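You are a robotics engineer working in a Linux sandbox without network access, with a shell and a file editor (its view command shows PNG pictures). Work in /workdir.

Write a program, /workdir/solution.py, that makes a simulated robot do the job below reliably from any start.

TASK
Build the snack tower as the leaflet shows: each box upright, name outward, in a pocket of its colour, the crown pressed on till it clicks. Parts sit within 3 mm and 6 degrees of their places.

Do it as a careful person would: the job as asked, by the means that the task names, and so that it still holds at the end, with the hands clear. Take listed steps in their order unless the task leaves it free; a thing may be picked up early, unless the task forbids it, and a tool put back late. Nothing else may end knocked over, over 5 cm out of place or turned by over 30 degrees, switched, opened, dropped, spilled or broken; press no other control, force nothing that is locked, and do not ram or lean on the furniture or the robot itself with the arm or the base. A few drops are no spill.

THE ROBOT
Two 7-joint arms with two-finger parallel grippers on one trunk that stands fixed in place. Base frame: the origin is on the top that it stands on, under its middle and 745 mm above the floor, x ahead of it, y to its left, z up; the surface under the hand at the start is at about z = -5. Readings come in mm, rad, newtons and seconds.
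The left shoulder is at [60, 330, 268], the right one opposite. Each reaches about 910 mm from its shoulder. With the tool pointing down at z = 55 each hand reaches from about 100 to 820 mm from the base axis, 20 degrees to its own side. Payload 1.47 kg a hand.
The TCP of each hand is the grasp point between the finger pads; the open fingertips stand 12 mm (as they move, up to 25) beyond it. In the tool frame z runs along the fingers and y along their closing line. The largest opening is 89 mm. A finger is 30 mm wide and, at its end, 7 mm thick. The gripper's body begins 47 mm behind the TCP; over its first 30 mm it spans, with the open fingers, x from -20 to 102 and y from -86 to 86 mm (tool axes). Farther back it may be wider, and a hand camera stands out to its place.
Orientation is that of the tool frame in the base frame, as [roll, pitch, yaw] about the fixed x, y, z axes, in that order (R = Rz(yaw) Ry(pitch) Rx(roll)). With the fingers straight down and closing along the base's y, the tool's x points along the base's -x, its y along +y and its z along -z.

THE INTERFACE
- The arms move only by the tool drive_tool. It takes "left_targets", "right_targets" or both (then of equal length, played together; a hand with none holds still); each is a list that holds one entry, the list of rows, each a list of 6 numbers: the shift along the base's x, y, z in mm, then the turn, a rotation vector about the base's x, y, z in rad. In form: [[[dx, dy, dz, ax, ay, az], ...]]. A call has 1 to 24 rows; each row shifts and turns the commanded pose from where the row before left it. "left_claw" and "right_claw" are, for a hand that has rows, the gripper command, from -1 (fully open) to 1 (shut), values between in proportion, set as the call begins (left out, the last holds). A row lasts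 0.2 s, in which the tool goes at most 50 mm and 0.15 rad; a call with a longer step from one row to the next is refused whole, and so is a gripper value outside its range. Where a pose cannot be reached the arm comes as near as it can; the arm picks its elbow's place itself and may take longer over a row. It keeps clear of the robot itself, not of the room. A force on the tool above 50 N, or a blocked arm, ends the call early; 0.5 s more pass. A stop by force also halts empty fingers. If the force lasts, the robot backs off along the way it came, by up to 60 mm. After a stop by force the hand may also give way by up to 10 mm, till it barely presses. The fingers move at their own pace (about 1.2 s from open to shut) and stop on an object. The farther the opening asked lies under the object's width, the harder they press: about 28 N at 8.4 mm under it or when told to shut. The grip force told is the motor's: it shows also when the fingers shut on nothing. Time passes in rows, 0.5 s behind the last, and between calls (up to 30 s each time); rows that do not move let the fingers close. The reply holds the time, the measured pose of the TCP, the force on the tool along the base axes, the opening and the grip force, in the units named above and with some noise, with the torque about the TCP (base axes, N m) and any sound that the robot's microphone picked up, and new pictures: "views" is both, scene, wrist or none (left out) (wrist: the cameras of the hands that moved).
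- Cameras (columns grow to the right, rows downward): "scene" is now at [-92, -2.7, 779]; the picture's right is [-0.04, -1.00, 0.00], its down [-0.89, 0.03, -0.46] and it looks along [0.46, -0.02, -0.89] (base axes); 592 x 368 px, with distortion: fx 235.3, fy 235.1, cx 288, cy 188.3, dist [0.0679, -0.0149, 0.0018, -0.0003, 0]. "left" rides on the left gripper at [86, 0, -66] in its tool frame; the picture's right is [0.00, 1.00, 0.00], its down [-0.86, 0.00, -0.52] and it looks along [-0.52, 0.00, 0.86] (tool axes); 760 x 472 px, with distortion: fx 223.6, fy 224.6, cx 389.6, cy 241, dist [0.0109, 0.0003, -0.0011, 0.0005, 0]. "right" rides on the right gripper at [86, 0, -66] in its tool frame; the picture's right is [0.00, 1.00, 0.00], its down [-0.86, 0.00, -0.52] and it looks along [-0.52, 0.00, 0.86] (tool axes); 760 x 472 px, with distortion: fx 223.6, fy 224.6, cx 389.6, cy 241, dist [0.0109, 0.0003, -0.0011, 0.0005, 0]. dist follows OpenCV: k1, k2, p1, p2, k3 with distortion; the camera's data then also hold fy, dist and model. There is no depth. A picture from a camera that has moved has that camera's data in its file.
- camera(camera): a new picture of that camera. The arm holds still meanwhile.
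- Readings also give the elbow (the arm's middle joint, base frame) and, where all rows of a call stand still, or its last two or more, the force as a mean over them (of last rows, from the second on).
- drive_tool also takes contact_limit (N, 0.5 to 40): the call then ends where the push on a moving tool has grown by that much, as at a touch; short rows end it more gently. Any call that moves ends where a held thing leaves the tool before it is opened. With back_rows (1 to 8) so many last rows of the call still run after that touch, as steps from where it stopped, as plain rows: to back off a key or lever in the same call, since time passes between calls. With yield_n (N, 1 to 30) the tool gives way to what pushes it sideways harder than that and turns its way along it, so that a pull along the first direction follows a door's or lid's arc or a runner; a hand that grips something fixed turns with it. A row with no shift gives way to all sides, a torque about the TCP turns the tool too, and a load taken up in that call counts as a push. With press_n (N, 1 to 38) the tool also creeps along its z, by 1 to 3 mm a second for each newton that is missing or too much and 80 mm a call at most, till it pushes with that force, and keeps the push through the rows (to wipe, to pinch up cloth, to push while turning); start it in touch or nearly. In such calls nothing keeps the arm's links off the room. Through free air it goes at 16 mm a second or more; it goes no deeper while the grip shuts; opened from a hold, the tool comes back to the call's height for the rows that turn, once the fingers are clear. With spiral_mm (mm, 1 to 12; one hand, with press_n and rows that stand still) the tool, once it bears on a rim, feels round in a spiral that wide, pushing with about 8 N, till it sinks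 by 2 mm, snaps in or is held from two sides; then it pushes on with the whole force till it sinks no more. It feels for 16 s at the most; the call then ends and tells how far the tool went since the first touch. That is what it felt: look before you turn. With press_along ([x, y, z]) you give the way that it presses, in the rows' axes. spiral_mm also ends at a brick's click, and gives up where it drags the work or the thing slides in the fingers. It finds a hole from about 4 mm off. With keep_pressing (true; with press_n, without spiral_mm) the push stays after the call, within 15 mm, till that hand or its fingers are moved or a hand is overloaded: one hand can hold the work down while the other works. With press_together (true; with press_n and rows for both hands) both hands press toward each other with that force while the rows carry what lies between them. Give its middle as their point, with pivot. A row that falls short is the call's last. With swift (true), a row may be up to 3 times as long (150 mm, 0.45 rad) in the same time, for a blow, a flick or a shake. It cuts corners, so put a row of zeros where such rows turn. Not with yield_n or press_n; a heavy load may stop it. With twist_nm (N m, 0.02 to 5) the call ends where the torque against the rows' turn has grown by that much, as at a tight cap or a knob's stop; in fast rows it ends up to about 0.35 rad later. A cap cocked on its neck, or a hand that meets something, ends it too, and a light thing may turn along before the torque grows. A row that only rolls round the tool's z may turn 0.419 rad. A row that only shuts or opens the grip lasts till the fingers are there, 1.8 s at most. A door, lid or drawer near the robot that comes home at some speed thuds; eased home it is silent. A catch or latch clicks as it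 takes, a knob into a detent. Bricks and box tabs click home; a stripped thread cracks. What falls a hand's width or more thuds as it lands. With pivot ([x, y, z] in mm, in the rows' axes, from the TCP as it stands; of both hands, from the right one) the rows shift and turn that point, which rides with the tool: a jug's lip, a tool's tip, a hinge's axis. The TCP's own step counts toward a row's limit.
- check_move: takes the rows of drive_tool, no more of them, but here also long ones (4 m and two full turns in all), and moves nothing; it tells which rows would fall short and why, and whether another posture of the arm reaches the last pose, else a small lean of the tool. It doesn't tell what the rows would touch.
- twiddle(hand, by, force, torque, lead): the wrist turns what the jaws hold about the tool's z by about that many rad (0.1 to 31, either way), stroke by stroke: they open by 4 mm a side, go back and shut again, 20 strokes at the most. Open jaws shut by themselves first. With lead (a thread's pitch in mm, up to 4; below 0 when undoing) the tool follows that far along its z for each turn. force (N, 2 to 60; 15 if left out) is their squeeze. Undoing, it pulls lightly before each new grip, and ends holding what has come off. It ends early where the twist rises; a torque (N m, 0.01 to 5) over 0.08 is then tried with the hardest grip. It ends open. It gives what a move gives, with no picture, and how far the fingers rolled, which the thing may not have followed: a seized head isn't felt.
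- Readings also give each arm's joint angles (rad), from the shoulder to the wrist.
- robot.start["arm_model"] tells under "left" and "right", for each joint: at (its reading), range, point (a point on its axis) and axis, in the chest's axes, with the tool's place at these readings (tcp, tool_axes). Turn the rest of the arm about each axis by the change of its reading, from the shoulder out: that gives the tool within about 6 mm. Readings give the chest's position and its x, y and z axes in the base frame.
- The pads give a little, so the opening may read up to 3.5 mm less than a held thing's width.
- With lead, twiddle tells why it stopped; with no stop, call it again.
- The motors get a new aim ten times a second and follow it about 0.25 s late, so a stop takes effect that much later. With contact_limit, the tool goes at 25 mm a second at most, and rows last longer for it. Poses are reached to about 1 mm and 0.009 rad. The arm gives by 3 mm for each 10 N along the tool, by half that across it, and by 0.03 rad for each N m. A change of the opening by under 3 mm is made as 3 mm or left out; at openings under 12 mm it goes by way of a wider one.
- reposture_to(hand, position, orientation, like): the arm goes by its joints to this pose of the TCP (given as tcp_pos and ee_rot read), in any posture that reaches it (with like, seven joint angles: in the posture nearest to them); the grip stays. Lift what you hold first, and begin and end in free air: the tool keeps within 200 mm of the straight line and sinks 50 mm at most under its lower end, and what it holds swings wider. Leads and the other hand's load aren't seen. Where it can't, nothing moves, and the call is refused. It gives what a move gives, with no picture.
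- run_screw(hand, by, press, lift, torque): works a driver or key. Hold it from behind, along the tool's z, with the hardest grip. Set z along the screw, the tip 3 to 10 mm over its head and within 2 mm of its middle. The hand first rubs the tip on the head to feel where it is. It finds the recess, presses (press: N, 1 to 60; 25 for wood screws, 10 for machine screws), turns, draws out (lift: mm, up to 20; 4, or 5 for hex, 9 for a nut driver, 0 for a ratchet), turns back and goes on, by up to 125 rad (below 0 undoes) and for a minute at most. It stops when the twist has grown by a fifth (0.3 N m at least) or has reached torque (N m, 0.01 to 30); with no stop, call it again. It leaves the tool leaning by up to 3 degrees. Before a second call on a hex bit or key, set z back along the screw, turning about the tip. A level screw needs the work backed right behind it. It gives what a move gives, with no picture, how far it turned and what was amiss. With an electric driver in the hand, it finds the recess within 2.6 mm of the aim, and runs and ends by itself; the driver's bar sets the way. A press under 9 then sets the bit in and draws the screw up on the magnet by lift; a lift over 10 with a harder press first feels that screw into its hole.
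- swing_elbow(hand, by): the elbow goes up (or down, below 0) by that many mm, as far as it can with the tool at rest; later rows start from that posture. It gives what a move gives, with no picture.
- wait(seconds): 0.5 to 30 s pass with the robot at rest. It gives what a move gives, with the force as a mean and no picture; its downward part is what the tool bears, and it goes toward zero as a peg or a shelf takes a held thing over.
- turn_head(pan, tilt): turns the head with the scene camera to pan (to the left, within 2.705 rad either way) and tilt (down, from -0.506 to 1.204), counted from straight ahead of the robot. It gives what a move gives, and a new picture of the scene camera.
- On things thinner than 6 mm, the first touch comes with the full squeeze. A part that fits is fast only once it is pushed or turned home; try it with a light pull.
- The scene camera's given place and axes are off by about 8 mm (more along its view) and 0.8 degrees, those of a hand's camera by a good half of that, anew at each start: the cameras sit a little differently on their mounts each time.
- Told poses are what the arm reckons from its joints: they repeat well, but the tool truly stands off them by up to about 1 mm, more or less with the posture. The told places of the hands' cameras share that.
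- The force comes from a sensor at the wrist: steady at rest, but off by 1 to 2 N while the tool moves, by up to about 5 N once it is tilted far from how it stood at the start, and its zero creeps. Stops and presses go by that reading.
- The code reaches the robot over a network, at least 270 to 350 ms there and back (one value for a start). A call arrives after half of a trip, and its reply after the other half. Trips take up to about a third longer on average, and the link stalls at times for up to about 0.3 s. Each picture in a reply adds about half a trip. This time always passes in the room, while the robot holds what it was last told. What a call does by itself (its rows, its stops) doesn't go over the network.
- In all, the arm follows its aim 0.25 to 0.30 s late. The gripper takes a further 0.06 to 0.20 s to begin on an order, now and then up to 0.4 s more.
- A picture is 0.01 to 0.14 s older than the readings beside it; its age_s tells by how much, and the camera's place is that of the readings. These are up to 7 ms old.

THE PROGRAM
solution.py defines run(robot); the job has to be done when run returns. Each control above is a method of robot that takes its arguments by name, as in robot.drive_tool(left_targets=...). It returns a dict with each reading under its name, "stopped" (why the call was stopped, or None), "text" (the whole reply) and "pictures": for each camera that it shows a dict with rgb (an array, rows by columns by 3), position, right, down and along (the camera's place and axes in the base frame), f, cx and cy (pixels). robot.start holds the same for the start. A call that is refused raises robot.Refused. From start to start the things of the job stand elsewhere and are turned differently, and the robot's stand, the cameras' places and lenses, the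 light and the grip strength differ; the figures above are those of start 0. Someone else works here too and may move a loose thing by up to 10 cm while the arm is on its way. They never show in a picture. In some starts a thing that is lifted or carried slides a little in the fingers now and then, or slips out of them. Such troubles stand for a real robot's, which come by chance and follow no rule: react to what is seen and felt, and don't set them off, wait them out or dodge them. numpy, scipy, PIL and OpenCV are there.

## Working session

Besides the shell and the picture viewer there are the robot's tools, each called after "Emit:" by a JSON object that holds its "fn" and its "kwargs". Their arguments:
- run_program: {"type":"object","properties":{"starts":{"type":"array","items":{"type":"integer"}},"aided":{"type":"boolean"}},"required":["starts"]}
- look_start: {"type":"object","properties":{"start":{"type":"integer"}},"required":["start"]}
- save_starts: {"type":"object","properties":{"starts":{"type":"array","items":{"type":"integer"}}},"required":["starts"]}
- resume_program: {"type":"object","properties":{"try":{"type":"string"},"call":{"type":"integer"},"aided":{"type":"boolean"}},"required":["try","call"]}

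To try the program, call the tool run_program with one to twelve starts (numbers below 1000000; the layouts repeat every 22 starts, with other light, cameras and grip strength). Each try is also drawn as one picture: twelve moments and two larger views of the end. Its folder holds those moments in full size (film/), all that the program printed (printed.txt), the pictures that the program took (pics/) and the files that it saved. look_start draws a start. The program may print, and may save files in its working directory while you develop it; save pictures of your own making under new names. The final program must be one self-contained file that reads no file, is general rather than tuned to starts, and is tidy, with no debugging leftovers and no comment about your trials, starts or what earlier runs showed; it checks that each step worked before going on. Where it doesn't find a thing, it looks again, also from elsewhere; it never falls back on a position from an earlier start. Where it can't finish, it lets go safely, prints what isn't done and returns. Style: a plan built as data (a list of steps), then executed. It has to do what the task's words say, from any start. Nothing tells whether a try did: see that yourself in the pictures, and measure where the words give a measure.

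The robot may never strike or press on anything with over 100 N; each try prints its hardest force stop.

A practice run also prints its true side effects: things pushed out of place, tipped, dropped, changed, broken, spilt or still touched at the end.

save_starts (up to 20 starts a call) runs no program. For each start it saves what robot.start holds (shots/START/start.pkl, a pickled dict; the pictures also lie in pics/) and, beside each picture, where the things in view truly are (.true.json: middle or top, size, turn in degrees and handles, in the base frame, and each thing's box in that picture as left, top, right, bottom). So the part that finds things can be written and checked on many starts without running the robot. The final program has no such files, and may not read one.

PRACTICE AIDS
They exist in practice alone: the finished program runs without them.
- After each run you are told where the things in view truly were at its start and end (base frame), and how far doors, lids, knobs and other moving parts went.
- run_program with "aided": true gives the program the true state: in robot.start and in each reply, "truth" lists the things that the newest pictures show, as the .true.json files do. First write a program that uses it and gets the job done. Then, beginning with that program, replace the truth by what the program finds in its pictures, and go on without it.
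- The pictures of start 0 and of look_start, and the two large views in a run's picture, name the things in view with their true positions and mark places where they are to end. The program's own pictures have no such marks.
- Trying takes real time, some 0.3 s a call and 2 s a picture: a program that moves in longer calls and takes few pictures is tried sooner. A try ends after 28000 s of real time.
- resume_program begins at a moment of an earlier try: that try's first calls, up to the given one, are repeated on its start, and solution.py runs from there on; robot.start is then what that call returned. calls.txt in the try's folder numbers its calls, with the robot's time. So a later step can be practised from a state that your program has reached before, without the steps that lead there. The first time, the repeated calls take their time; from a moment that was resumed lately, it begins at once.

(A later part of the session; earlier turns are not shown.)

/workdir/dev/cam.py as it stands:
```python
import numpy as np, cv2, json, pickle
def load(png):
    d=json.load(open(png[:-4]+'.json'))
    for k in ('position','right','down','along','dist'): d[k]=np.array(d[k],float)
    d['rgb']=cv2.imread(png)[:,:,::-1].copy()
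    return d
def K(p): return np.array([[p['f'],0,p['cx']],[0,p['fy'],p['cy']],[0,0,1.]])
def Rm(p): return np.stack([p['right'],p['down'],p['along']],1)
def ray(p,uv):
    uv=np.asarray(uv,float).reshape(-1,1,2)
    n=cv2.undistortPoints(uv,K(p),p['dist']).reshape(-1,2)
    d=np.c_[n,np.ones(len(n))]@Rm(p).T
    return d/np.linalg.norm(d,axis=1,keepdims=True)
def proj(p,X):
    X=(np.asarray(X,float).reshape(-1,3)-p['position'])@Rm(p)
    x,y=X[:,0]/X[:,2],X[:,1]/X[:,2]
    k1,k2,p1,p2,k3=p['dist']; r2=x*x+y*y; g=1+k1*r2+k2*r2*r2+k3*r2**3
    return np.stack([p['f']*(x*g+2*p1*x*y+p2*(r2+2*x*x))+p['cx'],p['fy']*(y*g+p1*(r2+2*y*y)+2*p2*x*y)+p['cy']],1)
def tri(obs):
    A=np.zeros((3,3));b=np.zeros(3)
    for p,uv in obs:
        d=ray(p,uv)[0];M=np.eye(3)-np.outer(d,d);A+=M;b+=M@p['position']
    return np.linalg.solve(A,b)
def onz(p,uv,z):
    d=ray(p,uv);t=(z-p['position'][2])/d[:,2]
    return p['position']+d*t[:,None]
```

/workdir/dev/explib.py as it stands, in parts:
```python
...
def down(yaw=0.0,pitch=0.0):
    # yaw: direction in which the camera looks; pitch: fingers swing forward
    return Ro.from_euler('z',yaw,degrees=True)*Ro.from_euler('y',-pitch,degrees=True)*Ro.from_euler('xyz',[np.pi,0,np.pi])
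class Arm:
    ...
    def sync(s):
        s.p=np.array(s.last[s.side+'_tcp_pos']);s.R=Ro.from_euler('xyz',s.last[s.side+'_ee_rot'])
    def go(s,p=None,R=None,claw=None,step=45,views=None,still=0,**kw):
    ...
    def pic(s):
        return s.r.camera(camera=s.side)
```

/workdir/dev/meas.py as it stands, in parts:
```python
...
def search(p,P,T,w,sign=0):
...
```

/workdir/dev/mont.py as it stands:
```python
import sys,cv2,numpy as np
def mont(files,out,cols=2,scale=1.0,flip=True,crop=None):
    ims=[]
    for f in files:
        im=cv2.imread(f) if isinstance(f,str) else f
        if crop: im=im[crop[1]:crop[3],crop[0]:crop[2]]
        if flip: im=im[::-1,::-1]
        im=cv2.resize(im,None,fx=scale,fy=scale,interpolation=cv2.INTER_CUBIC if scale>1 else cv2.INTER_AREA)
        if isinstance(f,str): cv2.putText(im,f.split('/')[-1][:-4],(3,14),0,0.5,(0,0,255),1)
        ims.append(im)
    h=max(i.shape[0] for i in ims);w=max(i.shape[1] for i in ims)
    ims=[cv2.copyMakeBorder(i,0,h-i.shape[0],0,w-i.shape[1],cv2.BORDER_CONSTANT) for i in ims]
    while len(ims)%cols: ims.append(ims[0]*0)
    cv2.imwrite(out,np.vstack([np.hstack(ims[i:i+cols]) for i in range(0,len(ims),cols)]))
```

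View /tmp/a.png

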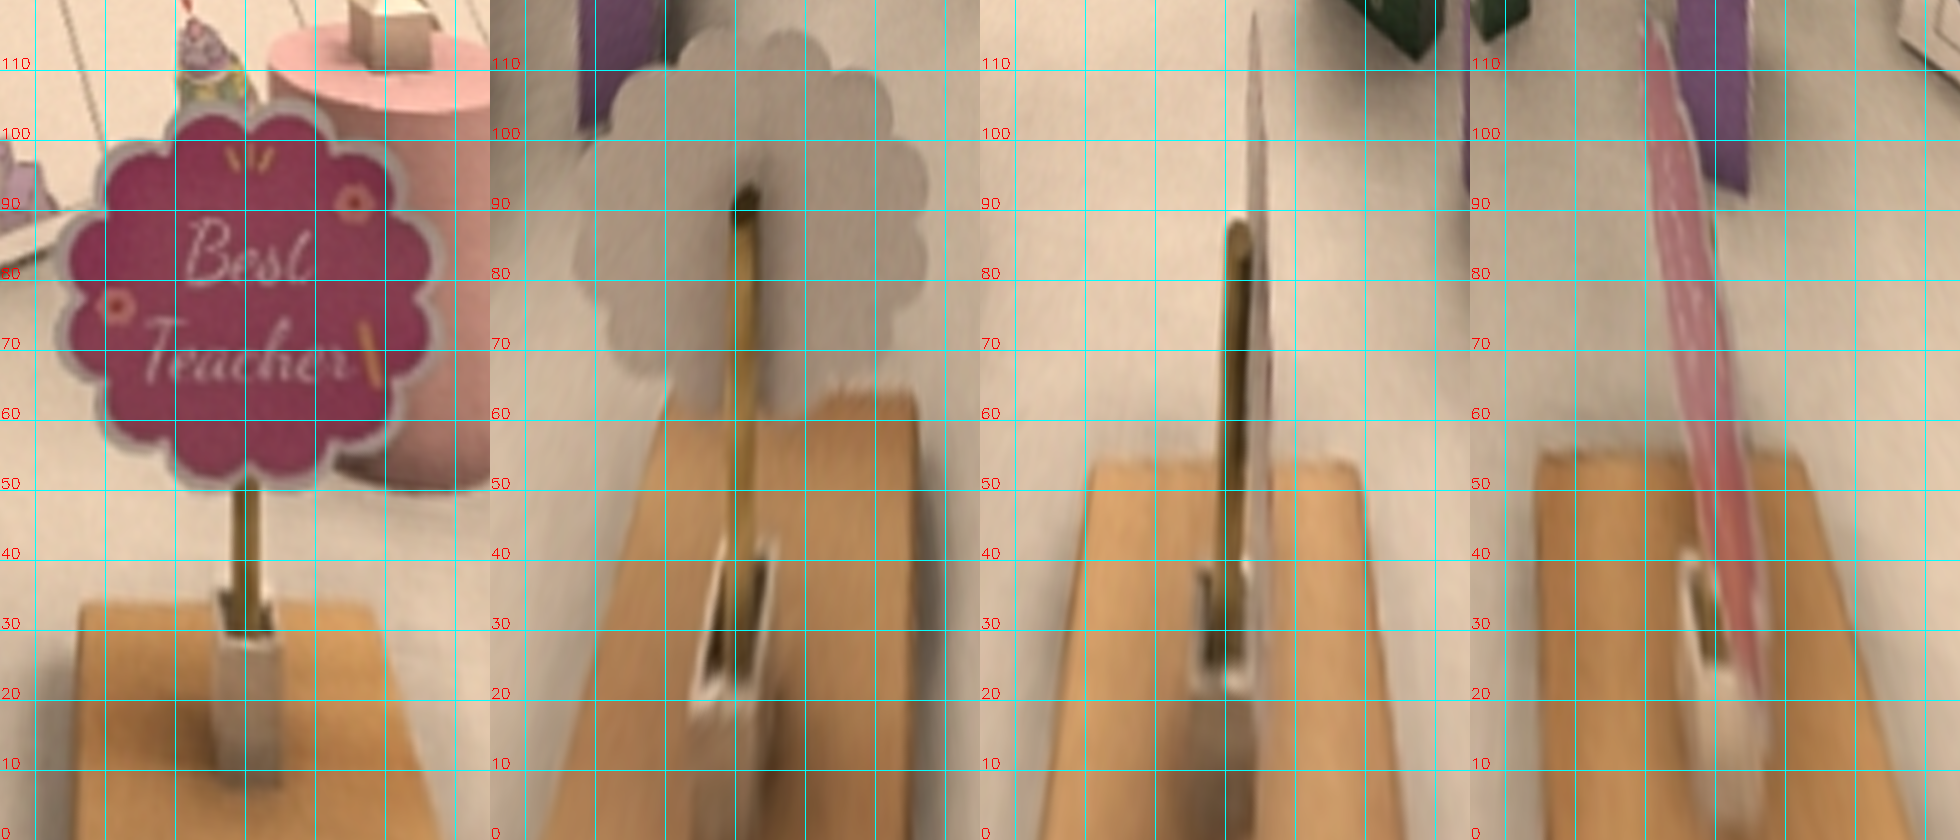

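```bash
cd /workdir
cat dev/explib.py > solution.py; cat >> solution.py <<'EOF'
def run(robot):
    L=Arm(robot,'left');R=Arm(robot,'right')
    log=[]
    def shot(a,tag):
        r=a.pic();p=r['pictures'][a.side]
        log.append(dict(tag=tag,side=a.side,pic=p,pos=a.last[a.side+'_tcp_pos'],rot=a.last[a.side+'_ee_rot'],gap=a.last[a.side+'_finger_gap']))
    def probe(dyaws):
        for dy in dyaws:
          for z in (20,80,160):
            rows=[[0,0,0,0,0,float(np.radians(dy))],[0,0,z-R.p[2],0,0,0],[300-R.p[0],0,0,0,0,0]]+[[-10,0,0,0,0,0]]*15
            r=robot.check_move(right_targets=[rows])
            print(dy,z,r['text'][:420])
        print(r)
    R.go([400,-330,300],down(-90))
    probe([60,0,-90,-180])
    q=R.last['right_joint angles']
    r=robot.reposture_to(hand='right',position=[400,-330,300],orientation=list(down(-90).as_euler('xyz')),like=[0,0,0,1.7,2.9,-1.3,1.57])
    print(r['text']);R.last=r;R.sync()
    probe([-60,0,90,180])
    robot.camera(camera='scene')
    R.go([250,-330,250]);robot.camera(camera='scene')
    R.go([250,-330,250],down(0));R.go([250,-330,250],down(90))
    R.go([400,-330,300],down(0))
    for c in (-1,-.6,-.3,0,.2,.4,.6,.8,1):
        L.go(claw=c,still=1);shot(L,'fingers')
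    pickle.dump(log,open('log.pkl','wb'))
EOF
python3 -c "
import json,numpy as np
for s in range(22):
    T=json.load(open(f'shots/{s}/pics/000_scene.true.json'))['things']
    o=[]
    for t in T:
        c=np.array(t['centre'][:2]);r=np.hypot(*(c-[60,-330]));l=np.hypot(*(c-[60,330]));h=np.hypot(*c)
        if t['name']=='tower base' or r<230 or l<200 or h<150: o.append(f\"{t['name'][:7]}({c[0]:.0f},{c[1]:.0f}) r{r:.0f} l{l:.0f}\")
    print(s,'; '.join(o))
"
```

```text
0 tower b(293,7) r410 l398; wafer s(126,27) r363 l310; cracker(169,228) r569 l149; wafer s(179,298) r639 l123; cracker(110,81) r414 l254; coconut(69,198) r528 l132; coconut(253,347) r704 l194
1 tower b(321,-371) r264 l748; coconut(225,-241) r187 l594
2 tower b(390,-300) r331 l711; cracker(184,-266) r140 l609; cracker(187,-170) r204 l516; cracker(123,2) r338 l334; large r(157,-530) r222 l865
3 tower b(273,-114) r303 l492; coconut(242,263) r620 l194; large r(260,-328) r200 l688
4 tower b(304,-349) r245 l722; cracker(181,-156) r212 l501; cracker(126,-215) r133 l549; wafer s(68,-58) r272 l388; cracker(251,-224) r218 l586; coconut(34,-236) r98 l567
5 tower b(326,-403) r276 l780; cracker(168,-244) r138 l584; coconut(112,-169) r169 l502
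6 tower b(326,-225) r286 l615; wafer s(189,-174) r202 l520; wafer s(181,-232) r156 l575; wafer s(113,-175) r164 l508; coconut(110,-16) r318 l350; large r(212,-446) r191 l791
7 tower b(225,-392) r176 l741; wafer s(41,-250) r82 l580; cracker(124,-235) r115 l569; coconut(234,-228) r202 l584
8 tower b(273,-227) r237 l596; wafer s(153,-128) r222 l467; cracker(125,14) r350 l323; large r(209,-453) r193 l797
9 tower b(267,-334) r207 l696; cracker(138,18) r357 l322; cracker(150,-157) r195 l495; coconut(135,-222) r131 l557; coconut(68,-109) r221 l439; large r(48,-520) r190 l850
10 tower b(232,-294) r176 l647; wafer s(10,-236) r106 l568; coconut(135,64) r401 l276; coconut(56,-168) r162 l498; large r(98,-497) r171 l828
11 tower b(334,-9) r422 l436; cracker(66,110) r440 l220; coconut(225,241) r594 l187; coconut(228,369) r719 l172
12 tower b(296,-307) r237 l679; cracker(168,-172) r191 l513; wafer s(145,-245) r120 l581; cracker(95,-36) r296 l368; coconut(95,-198) r137 l529
13 tower b(342,-83) r375 l500; large r(248,-325) r188 l681
14 tower b(298,-273) r245 l648; cracker(79,-184) r147 l514; wafer s(117,43) r377 l293; coconut(165,-152) r207 l493
15 tower b(329,-87) r363 l496; cracker(76,182) r512 l149; coconut(129,40) r376 l298; large r(230,-329) r170 l681
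16 tower b(298,-111) r323 l501; wafer s(77,-85) r246 l415; coconut(161,-155) r202 l495; large r(289,-331) r229 l700
17 tower b(318,-302) r260 l683; cracker(91,75) r406 l257; wafer s(68,-103) r227 l433; coconut(142,-187) r165 l523
18 tower b(242,-159) r250 l522; wafer s(109,19) r352 l315; large r(239,-375) r185 l727
19 tower b(335,-1) r429 l430; wafer s(225,225) r579 l196; cracker(85,148) r479 l184; coconut(237,301) r655 l179
20 tower b(285,70) r459 l344; wafer s(120,-22) r314 l357; cracker(182,259) r602 l141; wafer s(200,319) r664 l140; cracker(-10,227) r561 l125; wafer s(91,54) r385 l278; coconut(41,188) r518 l143; coconut(156,187) r526 l172; large r(236,-186) r227 l545
21 tower b(332,-25) r409 l447; wafer s(99,12) r344 l320; cracker(58,134) r464 l196; large r(241,-278) r188 l634
```

Emit:
{"fn": "run_program", "kwargs": {"starts": [7], "aided": true}}

```text
start 7: the program ran to its end; ended at 49 s after 50 calls; force stops 0; side effects: none; picture: runs/006_start7/film.png
truly, at the start (base frame, mm): tower base middle [225.0, -392.0, 8.0], turned -102.0 degrees; tower drum middle [404.0, -271.0, 41.0], turned -134.0 degrees; upper tier middle [387.0, -548.0, 34.0], turned -108.0 degrees; wafer snack box middle [41.0, -250.0, 31.0], turned -172.0 degrees; cracker snack box middle [497.0, -58.0, 31.0], turned 51.0 degrees; wafer snack box middle [440.0, -161.0, 31.0], turned -116.0 degrees; cracker snack box middle [403.0, -355.0, 31.0], turned 83.0 degrees; wafer snack box middle [402.0, -437.0, 31.0], turned 43.0 degrees; cracker snack box middle [505.0, -125.0, 31.0], turned 86.0 degrees; wafer snack box middle [254.0, -74.0, 31.0], turned 170.0 degrees; cracker snack box middle [124.0, -235.0, 31.0], turned -60.0 degrees; coconut snack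 box middle [306.0, -270.0, 24.0], turned 173.0 degrees; coconut snack box middle [234.0, -228.0, 24.0], turned -103.0 degrees; coconut snack box middle [270.0, -126.0, 24.0], turned -131.0 degrees; coconut snack box middle [172.0, -102.0, 24.0], turned 82.0 degrees; small ribbon hoop middle [348.0, -720.0, 8.0], turned -74.0 degrees
truly, at the end (base frame, mm): tower base middle [225.0, -392.0, 8.0], turned -102.0 degrees; tower drum middle [404.0, -271.0, 41.0], turned -134.0 degrees; upper tier middle [387.0, -548.0, 34.0], turned -108.0 degrees; wafer snack box middle [41.0, -250.0, 31.0], turned -172.0 degrees; cracker snack box middle [497.0, -58.0, 31.0], turned 51.0 degrees; wafer snack box middle [440.0, -161.0, 31.0], turned -116.0 degrees; cracker snack box middle [403.0, -355.0, 31.0], turned 83.0 degrees; wafer snack box middle [402.0, -437.0, 31.0], turned 43.0 degrees; cracker snack box middle [505.0, -125.0, 31.0], turned 86.0 degrees; wafer snack box middle [254.0, -74.0, 31.0], turned 170.0 degrees; cracker snack box middle [124.0, -235.0, 31.0], turned -60.0 degrees; coconut snack box middle [306.0, -270.0, 24.0], turned 173.0 degrees; coconut snack box middle [234.0, -228.0, 24.0], turned -103.0 degrees; coconut snack box middle [270.0, -126.0, 24.0], turned -131.0 degrees; coconut snack box middle [172.0, -102.0, 24.0], turned 82.0 degrees; large ribbon hoop middle [92.0, -612.0, 12.0], turned -111.0 degrees
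 0, 'foot_top_z': [-7.0, 55.0]}, {'name': 'coconut snack box', 'centre': [270.0, -126.0, 24.0], 'size': [42.0, 18.0, 62.0], 'yaw': -131.0, 'tilt': 0, 'foot_top_z': [-7.0, 55.0]}, {'name': 'coconut snack box', 'centre': [172.0, -102.0, 24.0], 'size': [42.0, 18.0, 62.0], 'yaw': 82.0, 'tilt': 0, 'foot_top_z': [-7.0, 55.0]}, {'name': 'small ribbon hoop', 'centre': [348.0, -720.0, 8.0], 'size': [112.0, 125.0, 29.0], 'yaw': -74.0, 'tilt': 0, 'foot_top_z': [-7.0, 22.0]}], 'pictures': {}}
right at [ 250. -330.  250.] err [-0.4 -1.3  0.4] rot [-0.12 -0.34 -0.  ] t 19.0 F [0.1, 0.1, 0.1] gap 88.8 q [-2.117, 0.654, 2.531, 2.443, 2.765, -1.276, 2.203]
right at [ 250. -330.  250.] err [-0.4 -0.4  0.3] rot [0.03 0.   0.38] t 23.6 F [-0.1, -0.2, -0.1] gap 88.8 q [-2.026, 0.689, 2.491, 2.447, 2.73, -1.299, 0.695]
right at [ 250. -330.  250.] err [-0.4 -0.2  0. ] rot [ 0.11 -0.09  0.22] t 27.7 F [0.4, -0.1, 0.1] gap 88.8 q [-2.026, 0.693, 2.491, 2.449, 2.728, -1.297, -0.873]
right at [ 400. -330.  300.] err [-0.5 -0.3  0.8] rot [ 0.09 -0.11  0.03] t 31.0 F [-0.3, -0.1, 0.1] gap 88.8 q [-1.257, 0.162, 1.398, 1.789, 2.979, -1.326, 0.178]
left at [454.  -89.1 294.9] err [0.1 0.1 0. ] rot [0. 0. 0.] t 32.2 F [0.2, -0.1, 0.1] gap 88.8 q [0.67, 0.349, 0.187, 1.403, -0.065, 1.395, -2.285]
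left at [454.  -89.1 294.9] err [ 0.   0.1 -0.1] rot [0. 0. 0.] t 34.4 F [0.2, -0.1, 0.1] gap 70.8 q [0.67, 0.349, 0.187, 1.403, -0.065, 1.395, -2.285]
left at [454.  -89.1 294.9] err [ 0.   0.1 -0.2] rot [0. 0. 0.] t 36.5 F [0.1, -0.1, 0.1] gap 58.0 q [0.67, 0.349, 0.187, 1.403, -0.065, 1.395, -2.285]
left at [454.  -89.1 294.9] err [ 0.   0.1 -0.2] rot [0. 0. 0.] t 38.6 F [0.1, -0.1, 0.1] gap 44.8 q [0.67, 0.349, 0.187, 1.403, -0.065, 1.395, -2.285]
left at [454.  -89.1 294.9] err [ 0.   0.1 -0.3] rot [0. 0. 0.] t 40.6 F [0.2, -0.1, 0.1] gap 36.0 q [0.67, 0.349, 0.187, 1.403, -0.065, 1.395, -2.285]
left at [454.  -89.1 294.9] err [ 0.   0.1 -0.3] rot [0. 0. 0.] t 42.7 F [0.2, -0.2, 0.1] gap 26.7 q [0.67, 0.349, 0.187, 1.403, -0.065, 1.395, -2.285]
left at [454.  -89.1 294.9] err [ 0.   0.1 -0.4] rot [0. 0. 0.] t 44.6 F [0.1, -0.1, 0.0] gap 18.1 q [0.67, 0.349, 0.187, 1.403, -0.065, 1.395, -2.285]
left at [454.  -89.1 294.9] err [-0.1  0.1 -0.5] rot [0. 0. 0.] t 46.8 F [0.2, -0.1, 0.1] gap 8.0 q [0.67, 0.349, 0.187, 1.403, -0.065, 1.395, -2.285]
left at [454.  -89.1 294.9] err [-0.1  0.1  0.5] rot [0. 0. 0.] t 48.7 F [0.0, -0.2, 0.1] gap 0.0 q [0.67, 0.351, 0.187, 1.401, -0.065, 1.398, -2.285]
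```

```bash
cd /workdir/runs/006_start7; cut -c1-330 printed.txt | grep -v "^left" | head -80; cd ../../dev; python3 -c "
from mont import mont
import glob,pickle
f=sorted(glob.glob('../runs/006_start7/pics/*scene.png'))
log=pickle.load(open('../runs/006_start7/log.pkl','rb'))
import cv2
mont([cv2.resize(cv2.imread(x)[0:330,100:480],None,fx=2,fy=2) for x in f[1:]]+[log[i]['pic']['rgb'][::-1,::-1,::-1] for i in (5,8)],'/tmp/a.png',2,flip=False)
"
```

```text
right at [ 400. -330.  300.] err [-0.4 -0.5  0.3] rot [-0.11 -0.21 -0.1 ] t 3.1 F [0.0, -0.3, -0.1] gap 88.8 q [0.976, -0.698, -0.723, 2.264, -0.445, 1.45, -1.129]
60 20 right hand would fall short: row 9, 10, 11, 12, 13, 14, 15, 16, 17, 18 (row 9: the arm would meet the robot's body; short by 4.0 mm and 0.0 rad; no clear posture reaches the last pose from here)
60 80 right hand would fall short: row 12, 13, 14, 15, 16, 17, 18 (row 12: joint 2, 4 at its end (1 is at the shoulder); short by 4.0 mm and 0.0 rad; no clear posture reaches the last pose from here)
60 160 right hand would fall short: row 13, 14, 15, 16, 17, 18 (row 13: the arm would meet the robot's body; short by 10.0 mm and 0.0 rad; no clear posture reaches the last pose from here)
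0 20 right hand would fall short: row 10, 11, 12, 13, 14, 15, 16, 17, 18 (row 10: joint 4 at its end (1 is at the shoulder); short by 10.0 mm and 0.0 rad; no clear posture reaches the last pose from here)
0 80 right hand would fall short: row 12, 13, 14, 15, 16, 17, 18 (row 12: joint 4 at its end (1 is at the shoulder); short by 10.0 mm and 0.0 rad; no clear posture reaches the last pose from here)
0 160 right hand would fall short: row 13, 14, 15, 16, 17, 18 (row 13: the arm would meet the robot's body; short by 10.0 mm and 0.0 rad; no clear posture reaches the last pose from here)
-90 20 right hand would fall short: row 10, 11, 12, 13, 14, 15, 16, 17, 18 (row 10: joint 4 at its end (1 is at the shoulder); short by 10.0 mm and 0.0 rad; no clear posture reaches the last pose from here; it does with the tool turned by [0.0, 0.524, 0.0] rad about the base axes)
-90 80 right hand would fall short: row 12, 13, 14, 15, 16, 17, 18 (row 12: joint 2, 4 at its end (1 is at the shoulder); short by 5.0 mm and 0.0 rad; no clear posture reaches the last pose from here; it does with the tool turned by [0.0, 0.524, 0.0] rad about the base axes)
-90 160 right hand would fall short: row 15, 16, 17, 18 (row 15: the arm would meet the robot's body; short by 12.0 mm and 0.0 rad; no clear posture reaches the last pose from here; it does with the tool turned by [-0.367, 0.367, 0.0] rad about the base axes)
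-180 20 right hand would fall short: row 10, 11, 12, 13, 14, 15, 16, 17, 18 (row 10: joint 4 at its end (1 is at the shoulder); short by 10.0 mm and 0.0 rad; no clear posture reaches the last pose from here)
-180 80 right hand would fall short: row 12, 13, 14, 15, 16, 17, 18 (row 12: joint 4 at its end (1 is at the shoulder); short by 10.0 mm and 0.0 rad; no clear posture reaches the last pose from here)
-180 160 right hand would fall short: row 13, 14, 15, 16, 17, 18 (row 13: the arm would meet the robot's body; short by 8.0 mm and 0.0 rad; no clear posture reaches the last pose from here)
{'stopped': None, 'text': "right hand would fall short: row 13, 14, 15, 16, 17, 18 (row 13: the arm would meet the robot's body; short by 8.0 mm and 0.0 rad; no clear posture reaches the last pose from here)", 'right hand would fall short': "row 13, 14, 15, 16, 17, 18 (row 13: the arm would meet the robot's body; short by 8.0 mm
time: 12.8
right_tcp_pos: [400.4, -329.7, 299.7]
right_ee_rot: [3.14, -0.002, 1.569]
right_ft_force: [0.1, 0.0, -0.1]
right_moment: [0.0, 0.01, 0.01]
right_finger_gap: 88.8
right_grasp_force: 0.0
right_joint angles: [-1.007, 0.084, 1.072, 1.785, 3.068, -1.316, 1.655]
right_elbow: [125.0, -347.1, 557.9]
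chest position: [-0.1, 0.0, 267.9]
chest axes: [[1.0, 0.0, 0.0], [0.0, 1.0, 0.0], [0.0, 0.0, 1.0]]
head pan, tilt: [-0.768, 0.915]
-60 20 right hand would fall short: row 10, 11, 12, 13, 14, 15, 16, 17, 18 (row 10: joint 5 at its end (1 is at the shoulder); short by 5.0 mm and 0.0 rad; no clear posture reaches the last pose from here)
-60 80 right hand would fall short: row 15, 16, 17, 18 (row 15: the arm would meet the robot's body; short by 9.0 mm and 0.0 rad; no clear posture reaches the last pose from here)
-60 160 right hand would fall short: row 14, 15, 16, 17, 18 (row 14: the arm would meet the robot's body; short by 10.0 mm and 0.0 rad; no clear posture reaches the last pose from here; it does with the tool turned by [0.14, 0.506, 0.0] rad about the base axes)
0 20 right hand would fall short: row 11, 12, 13, 14, 15, 16, 17, 18 (row 11: the arm would meet the robot's body; short by 11.0 mm and 0.0 rad; no clear posture reaches the last pose from here)
0 80 right hand would fall short: row 12, 13, 14, 15, 16, 17, 18 (row 12: the arm would meet the robot's body; short by 11.0 mm and 0.0 rad; no clear posture reaches the last pose from here)
0 160 right hand would fall short: row 11, 13, 14, 15, 16, 17, 18 (row 11: the arm would meet the robot's body; short by 5.0 mm and 0.0 rad; no clear posture reaches the last pose from here)
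90 20 right hand would fall short: row 9, 10, 11, 12, 13, 14, 15, 16, 17, 18 (row 9: the arm would meet the robot's body; short by 4.0 mm and 0.0 rad; no clear posture reaches the last pose from here)
90 80 right hand would fall short: row 10, 11, 12, 13, 14, 15, 16, 17, 18 (row 10: the arm would meet the robot's body; short by 11.0 mm and 0.0 rad; no clear posture reaches the last pose from here)
90 160 right hand would fall short: row 5, 10, 11, 12, 13, 14, 15, 16, 17, 18 (row 5: the arm would meet the robot's body; short by 9.0 mm and 0.0 rad; no clear posture reaches the last pose from here)
180 20 right hand would fall short: row 10, 11, 12, 13, 14, 15, 16, 17, 18 (row 10: the arm would meet the robot's body; short by 6.0 mm and 0.0 rad; no clear posture reaches the last pose from here)
180 80 right hand would fall short: row 10, 12, 13, 14, 15, 16, 17, 18 (row 10: the arm would meet the robot's body; short by 4.0 mm and 0.0 rad; no clear posture reaches the last pose from here)
180 160 right hand would fall short: row 7, 13, 14, 15, 16, 17, 18 (row 7: the arm would meet the robot's body; short by 10.0 mm and 0.0 rad; no clear posture reaches the last pose from here)
{'stopped': None, 'text': "right hand would fall short: row 7, 13, 14, 15, 16, 17, 18 (row 7: the arm would meet the robot's body; short by 10.0 mm and 0.0 rad; no clear posture reaches the last pose from here)", 'right hand would fall short': "row 7, 13, 14, 15, 16, 17, 18 (row 7: the arm would meet the robot's body; short by 1
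right at [ 250. -330.  250.] err [-0.4 -1.3  0.4] rot [-0.12 -0.34 -0.  ] t 19.0 F [0.1, 0.1, 0.1] gap 88.8 q [-2.117, 0.654, 2.531, 2.443, 2.765, -1.276, 2.203]
right at [ 250. -330.  250.] err [-0.4 -0.4  0.3] rot [0.03 0.   0.38] t 23.6 F [-0.1, -0.2, -0.1] gap 88.8 q [-2.026, 0.689, 2.491, 2.447, 2.73, -1.299, 0.695]
right at [ 250. -330.  250.] err [-0.4 -0.2  0. ] rot [ 0.11 -0.09  0.22] t 27.7 F [0.4, -0.1, 0.1] gap 88.8 q [-2.026, 0.693, 2.491, 2.449, 2.728, -1.297, -0.873]
right at [ 400. -330.  300.] err [-0.5 -0.3  0.8] rot [ 0.09 -0.11  0.03] t 31.0 F [-0.3, -0.1, 0.1] gap 88.8 q [-1.257, 0.162, 1.398, 1.789, 2.979, -1.326, 0.178]
```

View /tmp/a.png

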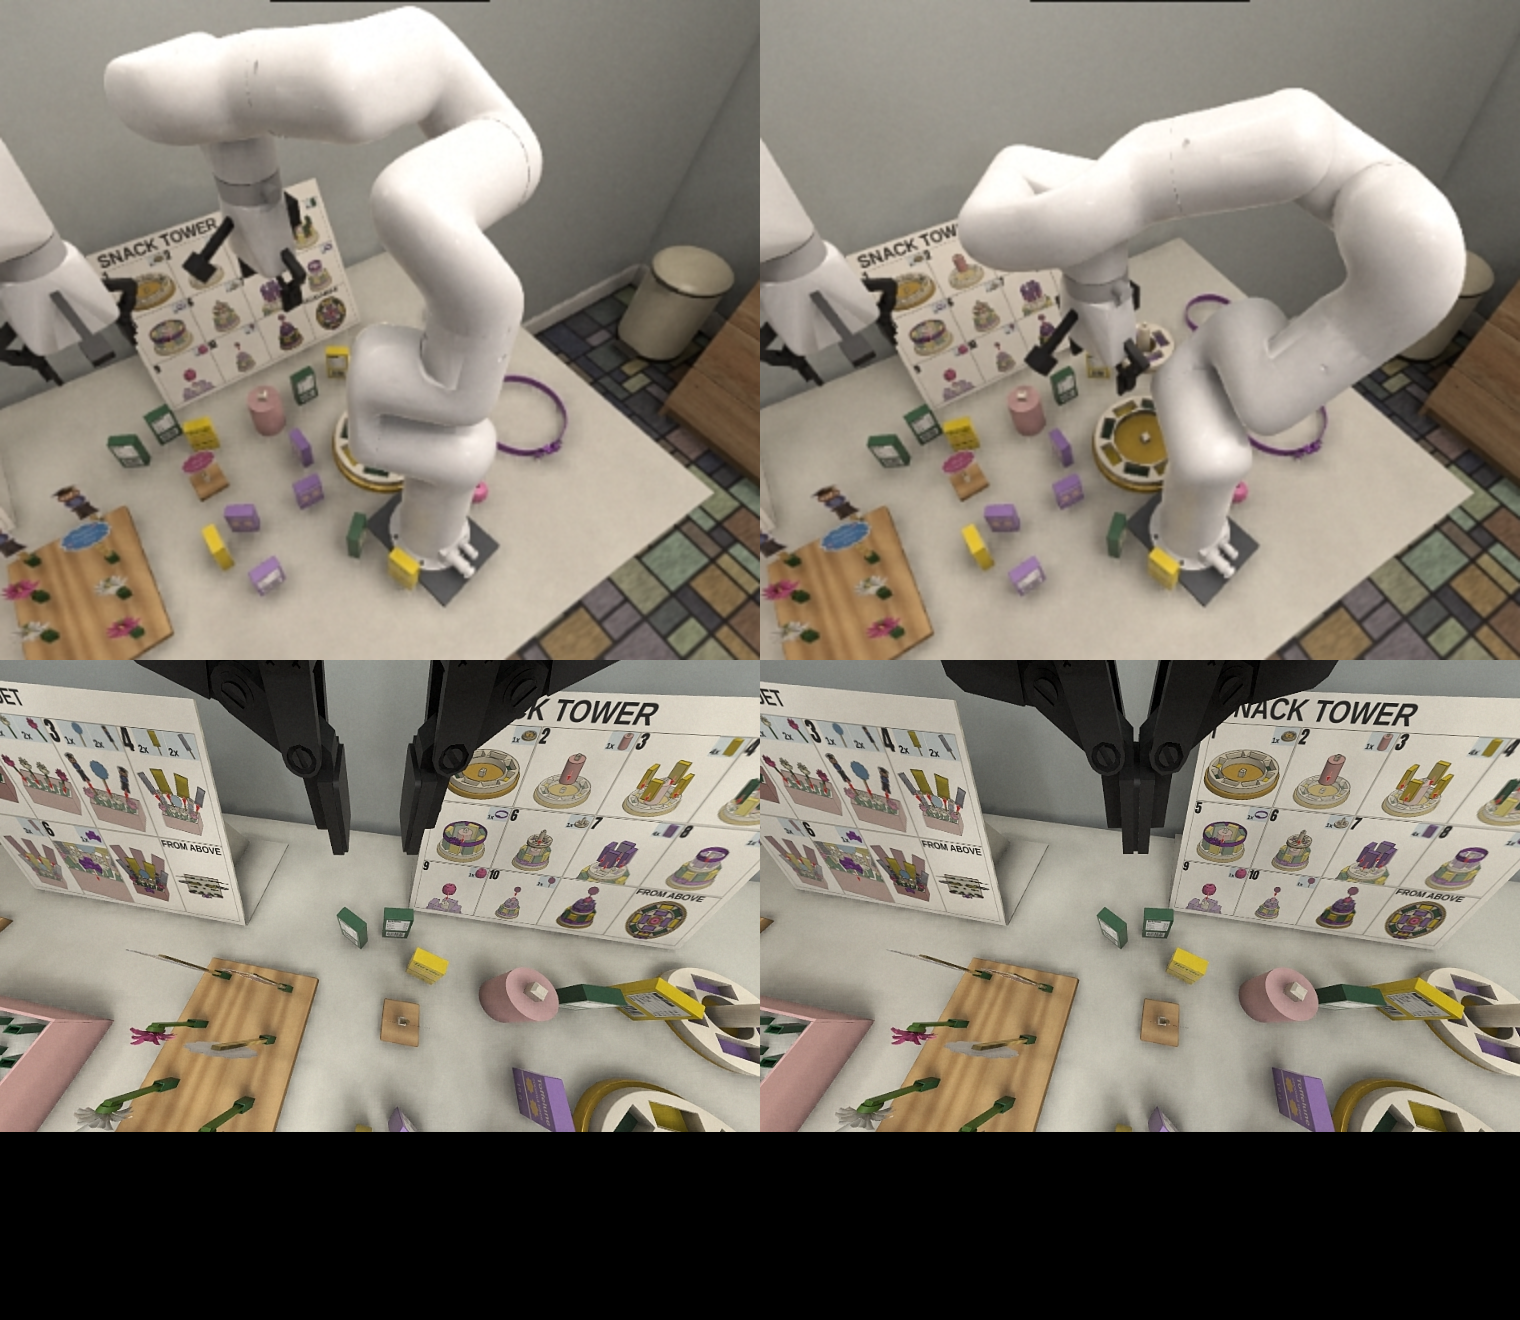

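```bash
cd /workdir
cat > dev/kin.py <<'EOF'
class Chain:
    def __init__(s,m,chest):
        s.at=np.array(m['at']);s.lo,s.hi=np.array(m['range']).T
        s.pt=np.array(m['point'])+chest;s.ax=np.array(m['axis']);s.ax/=np.linalg.norm(s.ax,axis=1,keepdims=True)
        s.tcp=np.array(m['tcp'])+chest;s.R=Ro.from_matrix(np.array(m['tool_axes']).T).as_matrix()
    def fk(s,q):
        Rs=Ro.from_rotvec(s.ax*(q-s.at)[:,None]).as_matrix();R=np.eye(3);t=np.zeros(3);P=[];A=[]
        for i in range(7):
            P.append(R@s.pt[i]+t);A.append(R@s.ax[i]);R=R@Rs[i];t=P[-1]-R@s.pt[i]
        return R@s.tcp+t,R@s.R,np.array(P),np.array(A)
    def ik(s,p,R,q):
        q=np.array(q,float)
        for i in range(100):
            a,B,P,A=s.fk(q);e=np.r_[(p-a)/300,Ro.from_matrix(R@B.T).as_rotvec()]
            if abs(e).max()<1e-4:return q
            J=np.c_[np.cross(A,a-P)/300,A].T
            d=J.T@np.linalg.solve(J@J.T+1e-3*np.eye(6),e);q=np.clip(q+d*min(1,.3/abs(d).max()),s.lo+.02,s.hi-.02)
        print('ik fail');return q
def rep(a,p,R,seed):
    q=a.ch.ik(np.array(p,float),R.as_matrix(),seed);return repq(a,q)
def repq(a,q):
    q=np.array(q,float);p,R,_,_=a.ch.fk(q)
    r=a.r.reposture_to(hand=a.side,position=p.tolist(),orientation=Ro.from_matrix(R).as_euler('xyz').tolist(),like=q.tolist())
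    a.last=r;a.sync();print('rep',a.side,'t',r['time'],'dq',(np.array(r[a.side+'_joint angles'])-q).round(2),'dp',(a.p-p).round(1),p.round());return r
def setup(robot):
    L=Arm(robot,'left');R=Arm(robot,'right')
    for a in (L,R):a.ch=Chain(robot.start['arm_model'][a.side],np.array(robot.start['chest position']))
    return L,R
EOF
cat dev/explib.py dev/kin.py > solution.py; cat >> solution.py <<'EOF'
import re
def run(robot):
    L,R=setup(robot)
    for a in (L,R): print([x.round(2).tolist() for x in a.ch.fk(np.zeros(7))])
    repq(R,[-2.9,0,1.3,1.8,0,1.3,0])
    repq(L,[0.9,0,0,1.8,0,1.3,0])
    def probe(a,ctr,az,z,Rt):
        u=np.array([np.cos(np.radians(az)),np.sin(np.radians(az)),0]);p=np.array([*ctr,z])+u*260
        rows=[[0,0,0,*(Rt*a.R.inv()).as_rotvec()],[*(p-a.p),0,0,0],[*(-u*60),0,0,0]]+[[*(-u*8),0,0,0]]*20
        t=robot.check_move(**{a.side+'_targets':[[[float(v) for v in r] for r in rows]]})['text']
        m=re.search(r'\(row (\d+): ([^;]*); short by ([\d.]+)',t)
        if not m:return 'all'
        return f"{200-8*(int(m[1])-3)+float(m[3]):.0f}{'' if int(m[1])>3 else '!r'+m[1]}({m[2][-12:]})"
    for claw in (0.35,-0.3):
      for yaw in (-90,0,90):
        rep(L,[120,-60,300],down(yaw),[1.4,0,0,1.8,0,1.3,np.radians(yaw+85)-np.pi+(0.3 if yaw==-90 else 0)]);L.go(claw=claw)
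        print('left claw',claw,'yaw',yaw,[probe(L,(60,-330),90,60,Ro.from_euler('x',-t,degrees=True)*down(yaw)) for t in (0,15,30,45,60,75)])
    rep(L,[200,0,300],down(-110,55),[1.4,0,0,1.8,0,1.3,2.6]);L.go(claw=-1);L.pic()
    repq(R,[-1.57,0,0,1.8,0,1.3,0]);L.pic()
    repq(R,[0,0,0,1.8,0,1.3,0]);L.pic()
    repq(L,[0,0,0,1.6,0,1.5,0])
    robot.turn_head(pan=0,tilt=1.2)
    for claw in (-0.2,):
      for yaw in (-45-8,-135,-225):
        rep(R,[300,-570,300],down(yaw),[-.8,0,0,1.8,0,1.3,np.radians(-45-yaw)-np.pi]);R.go(claw=claw)
        for z in (20,60):print('right z',z,'yaw',yaw,[probe(R,(60,-330),-45,z,Ro.from_rotvec(np.radians(t)*np.array([.707,.707,0]))*down(yaw)) for t in (0,15,30,45,60,75)])
    a=np.radians(-12);c=np.array([225,-392])+72*np.array([np.cos(a),np.sin(a)])
    rep(R,[*c,250],down(-102),[-.2,-.5,0,2.4,0,1.3,-1.6]);R.go(claw=-0.1)
    R.go([*c,31]);R.pic();print(R.go(claw=1,still=3)['text'])
    print(R.go([c[0]+45,c[1]+0,33],step=8)['text']);R.pic()
    R.go([c[0]+45,c[1]-35,33],step=8);R.go(claw=-.1,still=2);R.go([c[0]+45,c[1]-35,200]);R.pic()
EOF
```

```text
(no output)
```

Emit:
{"fn": "run_program", "kwargs": {"starts": [7], "aided": true}}

```text
start 7: the program ran to its end; ended at 110 s after 112 calls; force stops 1, the hardest at 50 N; side effects: none; picture: runs/007_start7/film.png
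truly, at the start (base frame, mm): tower base middle [225.0, -392.0, 8.0], turned -102.0 degrees; tower drum middle [404.0, -271.0, 41.0], turned -134.0 degrees; upper tier middle [387.0, -548.0, 34.0], turned -108.0 degrees; wafer snack box middle [41.0, -250.0, 31.0], turned -172.0 degrees; cracker snack box middle [497.0, -58.0, 31.0], turned 51.0 degrees; wafer snack box middle [440.0, -161.0, 31.0], turned -116.0 degrees; cracker snack box middle [403.0, -355.0, 31.0], turned 83.0 degrees; wafer snack box middle [402.0, -437.0, 31.0], turned 43.0 degrees; cracker snack box middle [505.0, -125.0, 31.0], turned 86.0 degrees; wafer snack box middle [254.0, -74.0, 31.0], turned 170.0 degrees; cracker snack box middle [124.0, -235.0, 31.0], turned -60.0 degrees; coconut snack box middle [306.0, -270.0, 24.0], turned 173.0 degrees; coconut snack box middle [234.0, -228.0, 24.0], turned -103.0 degrees; coconut snack box middle [270.0, -126.0, 24.0], turned -131.0 degrees; coconut snack box middle [172.0, -102.0, 24.0], turned 82.0 degrees; small ribbon hoop middle [348.0, -720.0, 8.0], turned -74.0 degrees
truly, at the end (base frame, mm): tower base middle [270.0, -426.0, 8.0], turned -102.0 degrees; tower drum middle [404.0, -271.0, 41.0], turned -134.0 degrees; upper tier middle [387.0, -548.0, 34.0], turned -108.0 degrees; wafer snack box middle [41.0, -250.0, 31.0], turned -172.0 degrees; cracker snack box middle [497.0, -58.0, 31.0], turned 51.0 degrees; wafer snack box middle [440.0, -161.0, 31.0], turned -116.0 degrees; cracker snack box middle [403.0, -355.0, 31.0], turned 83.0 degrees; wafer snack box middle [440.0, -471.0, 2.0], turned 46.0 degrees; cracker snack box middle [505.0, -125.0, 31.0], turned 86.0 degrees; wafer snack box middle [254.0, -74.0, 31.0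], turned 170.0 degrees; cracker snack box middle [124.0, -235.0, 31.0], turned -60.0 degrees; coconut snack box middle [306.0, -270.0, 24.0], turned 173.0 degrees; coconut snack box middle [234.0, -228.0, 24.0], turned -103.0 degrees; coconut snack box middle [270.0, -126.0, 24.0], turned -131.0 degrees; coconut snack box middle [172.0, -102.0, 24.0], turned 82.0 degrees; large ribbon hoop middle [92.0, -612.0, 12.0], turned -111.0 degrees
p_pos: [543.3, 329.7, 385.4]
left_ee_rot: [3.141, -0.044, 0.002]
left_ft_force: [0.1, -0.3, 0.2]
left_mean force: [0.03, -0.37, 0.3]
left_moment: [0.04, 0.01, 0.01]
left_finger_gap: 88.8
left_grasp_force: 0.1
left_joint angles: [0.087, -0.002, -0.086, 1.602, 0.0, 1.497, 0.003]
left_elbow: [112.1, 330.1, 561.2]
right_tcp_pos: [295.4, -407.1, 31.8]
right_ee_rot: [-3.14, 0.004, 1.363]
right_ft_force: [-0.1, -1.6, 1.6]
right_mean force: [-0.72, -0.85, 1.86]
right_moment: [-0.17, -0.03, 0.06]
right_finger_gap: 33.6
right_grasp_force: 27.8
right_joint angles: [-0.251, -0.29, -0.086, 3.03, -0.073, 0.403, -1.63]
right_elbow: [26.0, -326.0, 563.9]
right joints allow a turn about the tool's z of: [4.363, -2.094]
chest position: [-0.1, 0.0, 267.9]
chest axes: [[1.0, 0.0, 0.0], [0.0, 1.0, 0.0], [0.0, 0.0, 1.0]]
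head pan, tilt: [-0.002, 1.201]
STOP stopped in row 3 (right hand): the force on the tool passed its limit at 50 N (the readings are from after the stop); the commanded pose is now the measured one
time: 101.3
left_tcp_pos: [543.3, 329.8, 385.4]
left_ee_rot: [3.141, -0.044, 0.002]
left_ft_force: [0.1, -0.3, 0.1]
left_moment: [0.04, 0.03, 0.01]
left_finger_gap: 88.8
left_grasp_force: 0.1
left_joint angles: [0.087, -0.002, -0.086, 1.602, 0.0, 1.497, 0.003]
left_elbow: [112.1, 330.1, 561.2]
right_tcp_pos: [301.7, -407.2, 31.9]
right_ee_rot: [-3.138, 0.004, 1.362]
right_ft_force: [0.9, -1.7, -0.2]
right_moment: [0.19, -0.13, 0.16]
right_finger_gap: 33.6
right_grasp_force: 27.7
right_joint angles: [-0.241, -0.264, -0.086, 3.005, -0.065, 0.403, -1.625]
right_elbow: [33.9, -328.0, 565.1]
right joints allow a turn about the tool's z of: [5.061, -2.094]
chest position: [-0.1, 0.0, 267.9]
chest axes: [[1.0, 0.0, 0.0], [0.0, 1.0, 0.0], [0.0, 0.0, 1.0]]
head pan, tilt: [-0.002, 1.201]
stops so far: 1, the hardest at 50 N
stopped in row 3 (right hand): the force on the tool passed its limit at 50 N (the readings are from after the stop); the commanded pose is now the measured one
right at [ 340.4 -442.    33. ] err [-0.2 -0.4  0.5] rot [ 0.1  -0.62 -0.34] t 104.8 F [-3.2, 0.0, 0.1] gap 33.6 q [-0.251, -0.113, -0.14, 2.852, -0.04, 0.394, -1.71]
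right at [ 340.4 -442.    33. ] err [-0.  -0.4  0.5] rot [0.19 0.08 0.17] t 107.5 F [-0.3, 0.3, 0.2] gap 49.1 q [-0.251, -0.108, -0.138, 2.843, -0.045, 0.41, -1.712]
right at [ 340.4 -442.   200. ] err [-0.3  0.1  1.1] rot [-0.02 -0.11  0.17] t 109.1 F [-0.2, -0.1, 0.2] gap 49.1 q [-0.25, -0.565, -0.117, 2.632, -0.075, 1.075, -1.677]
```

```bash
cd /workdir/runs/007_start7; grep -E "^(\[|rep|left claw|right z)" printed.txt | sed "s/robot's body/B/g; s/he shoulder)/J/g"; cd ../../dev; python3 -c "
from mont import mont
import glob,pickle,cv2
f=sorted(glob.glob('../runs/007_start7/pics/*.png'))[3:]
print(f)
mont([x for x in f if 'scene' not in x],'/tmp/a.png',2,scale=1)
"
```

```text
[[-41.2, 330.12, 1150.14], [[-1.0, -0.0, -0.0], [0.0, -1.0, 0.0], [-0.0, 0.0, 1.0]], [[59.9, 330.0, 267.9], [59.9, 330.0, 267.9], [59.86, 330.03, 560.93], [112.45, 329.99, 560.94], [34.92, 330.06, 903.37], [34.92, 330.06, 903.37], [-41.11, 330.07, 1000.34]], [[0.0, 0.0, -1.0], [0.0, 1.0, 0.0], [-0.0, 0.0, -1.0], [0.0, 1.0, 0.0], [0.0, 0.0, -1.0], [0.0, 1.0, -0.0], [0.0, -0.0, -1.0]]]
[[-40.85, -329.85, 1150.22], [[-1.0, -0.0, 0.0], [0.0, -1.0, 0.0], [0.0, 0.0, 1.0]], [[59.9, -330.0, 267.9], [59.9, -330.0, 267.9], [59.93, -329.98, 560.97], [112.46, -330.04, 560.92], [35.04, -329.94, 903.41], [35.04, -329.94, 903.41], [-40.94, -329.88, 1000.42]], [[0.0, 0.0, 1.0], [0.0, 1.0, 0.0], [0.0, -0.0, 1.0], [0.0, 1.0, 0.0], [0.0, 0.0, 1.0], [0.0, 1.0, -0.0], [0.0, 0.0, 1.0]]]
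rep right t 6.1 dq [ 0.4 -0.  -0.4  0.   0.  -0.   0. ] dp [-0.1  0.2 -0.1] [  46. -820.  315.]
rep left t 9.8 dq [-0.1  0.   0.1 -0.   0.   0.   0. ] dp [ 0.2 -0.4 -0.7] [365. -54. 315.]
rep left t 14.2 dq [-0.01  0.01  0.01 -0.    0.01 -0.   -0.01] dp [ 0.7 -0.1 -0.2] [120. -60. 300.]
left claw 0.35 yaw -90 ['239!r2(J)', '261!r3(J)', "222!r2(B)", "234!r2(B)", "245!r2(B)", '303!r2(J)']
rep left t 20.7 dq [-0.03  0.    0.03  0.    0.01  0.   -0.01] dp [-0.1 -0.1 -0.5] [120. -60. 300.]
left claw 0.35 yaw 0 ["131(B)", "117(B)", "322!r2(B)", "338!r2(B)", "338!r2(B)", "342!r2(B)"]
rep left t 26.5 dq [-0.09 -0.    0.08  0.    0.02  0.   -0.02] dp [ 0.1  0.2 -0.7] [120. -60. 300.]
left claw 0.35 yaw 90 ["175(B)", "147(B)", "214!r3(B)", "228!r2(B)", "240!r2(B)", "254!r2(B)"]
rep left t 33.7 dq [-0.02  0.    0.01  0.    0.01 -0.   -0.01] dp [ 0.2  0.2 -0.1] [120. -60. 300.]
left claw -0.3 yaw -90 ['240!r2(J)', '261!r3(J)', "220!r2(B)", "237!r2(B)", "273!r2(B)", '302!r2(J)']
rep left t 39.7 dq [-0.03  0.    0.03 -0.    0.01  0.   -0.01] dp [ 0.3  0.1 -0.4] [120. -60. 300.]
left claw -0.3 yaw 0 ["142(B)", "126(B)", "324!r2(B)", "339!r2(B)", "340!r2(B)", "344!r2(B)"]
rep left t 45.5 dq [-0.08 -0.    0.06  0.    0.02 -0.   -0.02] dp [ 0.4  0.2 -0.5] [120. -60. 300.]
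left claw -0.3 yaw 90 ["175(B)", "148(B)", "117(B)", "236!r2(B)", "271!r2(B)", "290!r2(B)"]
rep left t 51.8 dq [ 0.02 -0.01 -0.02  0.   -0.03 -0.01  0.02] dp [ 0.  -0.  -0.2] [200.   0. 300.]
rep right t 56.1 dq [-0.9 -0.   0.9  0.   0.  -0.  -0. ] dp [0.3 0.2 0.1] [  60. -820.  315.]
rep right t 60.4 dq [-1.38  0.01  1.38 -0.   -0.02  0.    0.01] dp [ 0.4  0.8 -0.4] [ 550. -330.  315.]
rep left t 64.1 dq [ 0.09 -0.   -0.09  0.    0.   -0.    0.  ] dp [0.1 0.1 0.5] [543. 330. 385.]
rep right t 70.5 dq [ 0.03  0.   -0.02  0.   -0.01 -0.    0.01] dp [-0.4 -0.2 -0.3] [ 300. -570.  300.]
right z 20 yaw -53 ["182(B)", "156(B)", "125(B)", "96(B)", "86(B)", "95(B)"]
right z 60 yaw -53 ["182(B)", "154(B)", "124(B)", "102(B)", "103(B)", "103(B)"]
rep right t 78.5 dq [ 0.04  0.   -0.03 -0.   -0.01 -0.    0.02] dp [ 0.3  0.2 -0.7] [ 300. -570.  300.]
right z 20 yaw -135 ["183(B)", '142(J)', "120(B)", "119(B)", "116(B)", "111(B)"]
right z 60 yaw -135 ['165(J)', "133(B)", "122(B)", "120(B)", "116(B)", "111(B)"]
rep right t 86.1 dq [-0.01  0.    0.01 -0.    0.    0.   -0.  ] dp [ 0.1  0.1 -0.3] [ 300. -570.  300.]
right z 20 yaw -225 ["183(B)", '112(J)', "89(B)", "88(B)", "88(B)", "94(B)"]
right z 60 yaw -225 ['165(J)', "106(B)", "103(B)", "105(B)", "106(B)", "104(B)"]
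rep right t 93.8 dq [-0.02 -0.    0.02  0.    0.01 -0.   -0.01] dp [0.4 0.3 0.2] [ 295. -407.  250.]
['../runs/007_start7/pics/061_left.png', '../runs/007_start7/pics/063_left.png', '../runs/007_start7/pics/066_left.png', '../runs/007_start7/pics/068_scene.png', '../runs/007_start7/pics/118_right.png', '../runs/007_start7/pics/122_right.png', '../runs/007_start7/pics/127_right.png']
```

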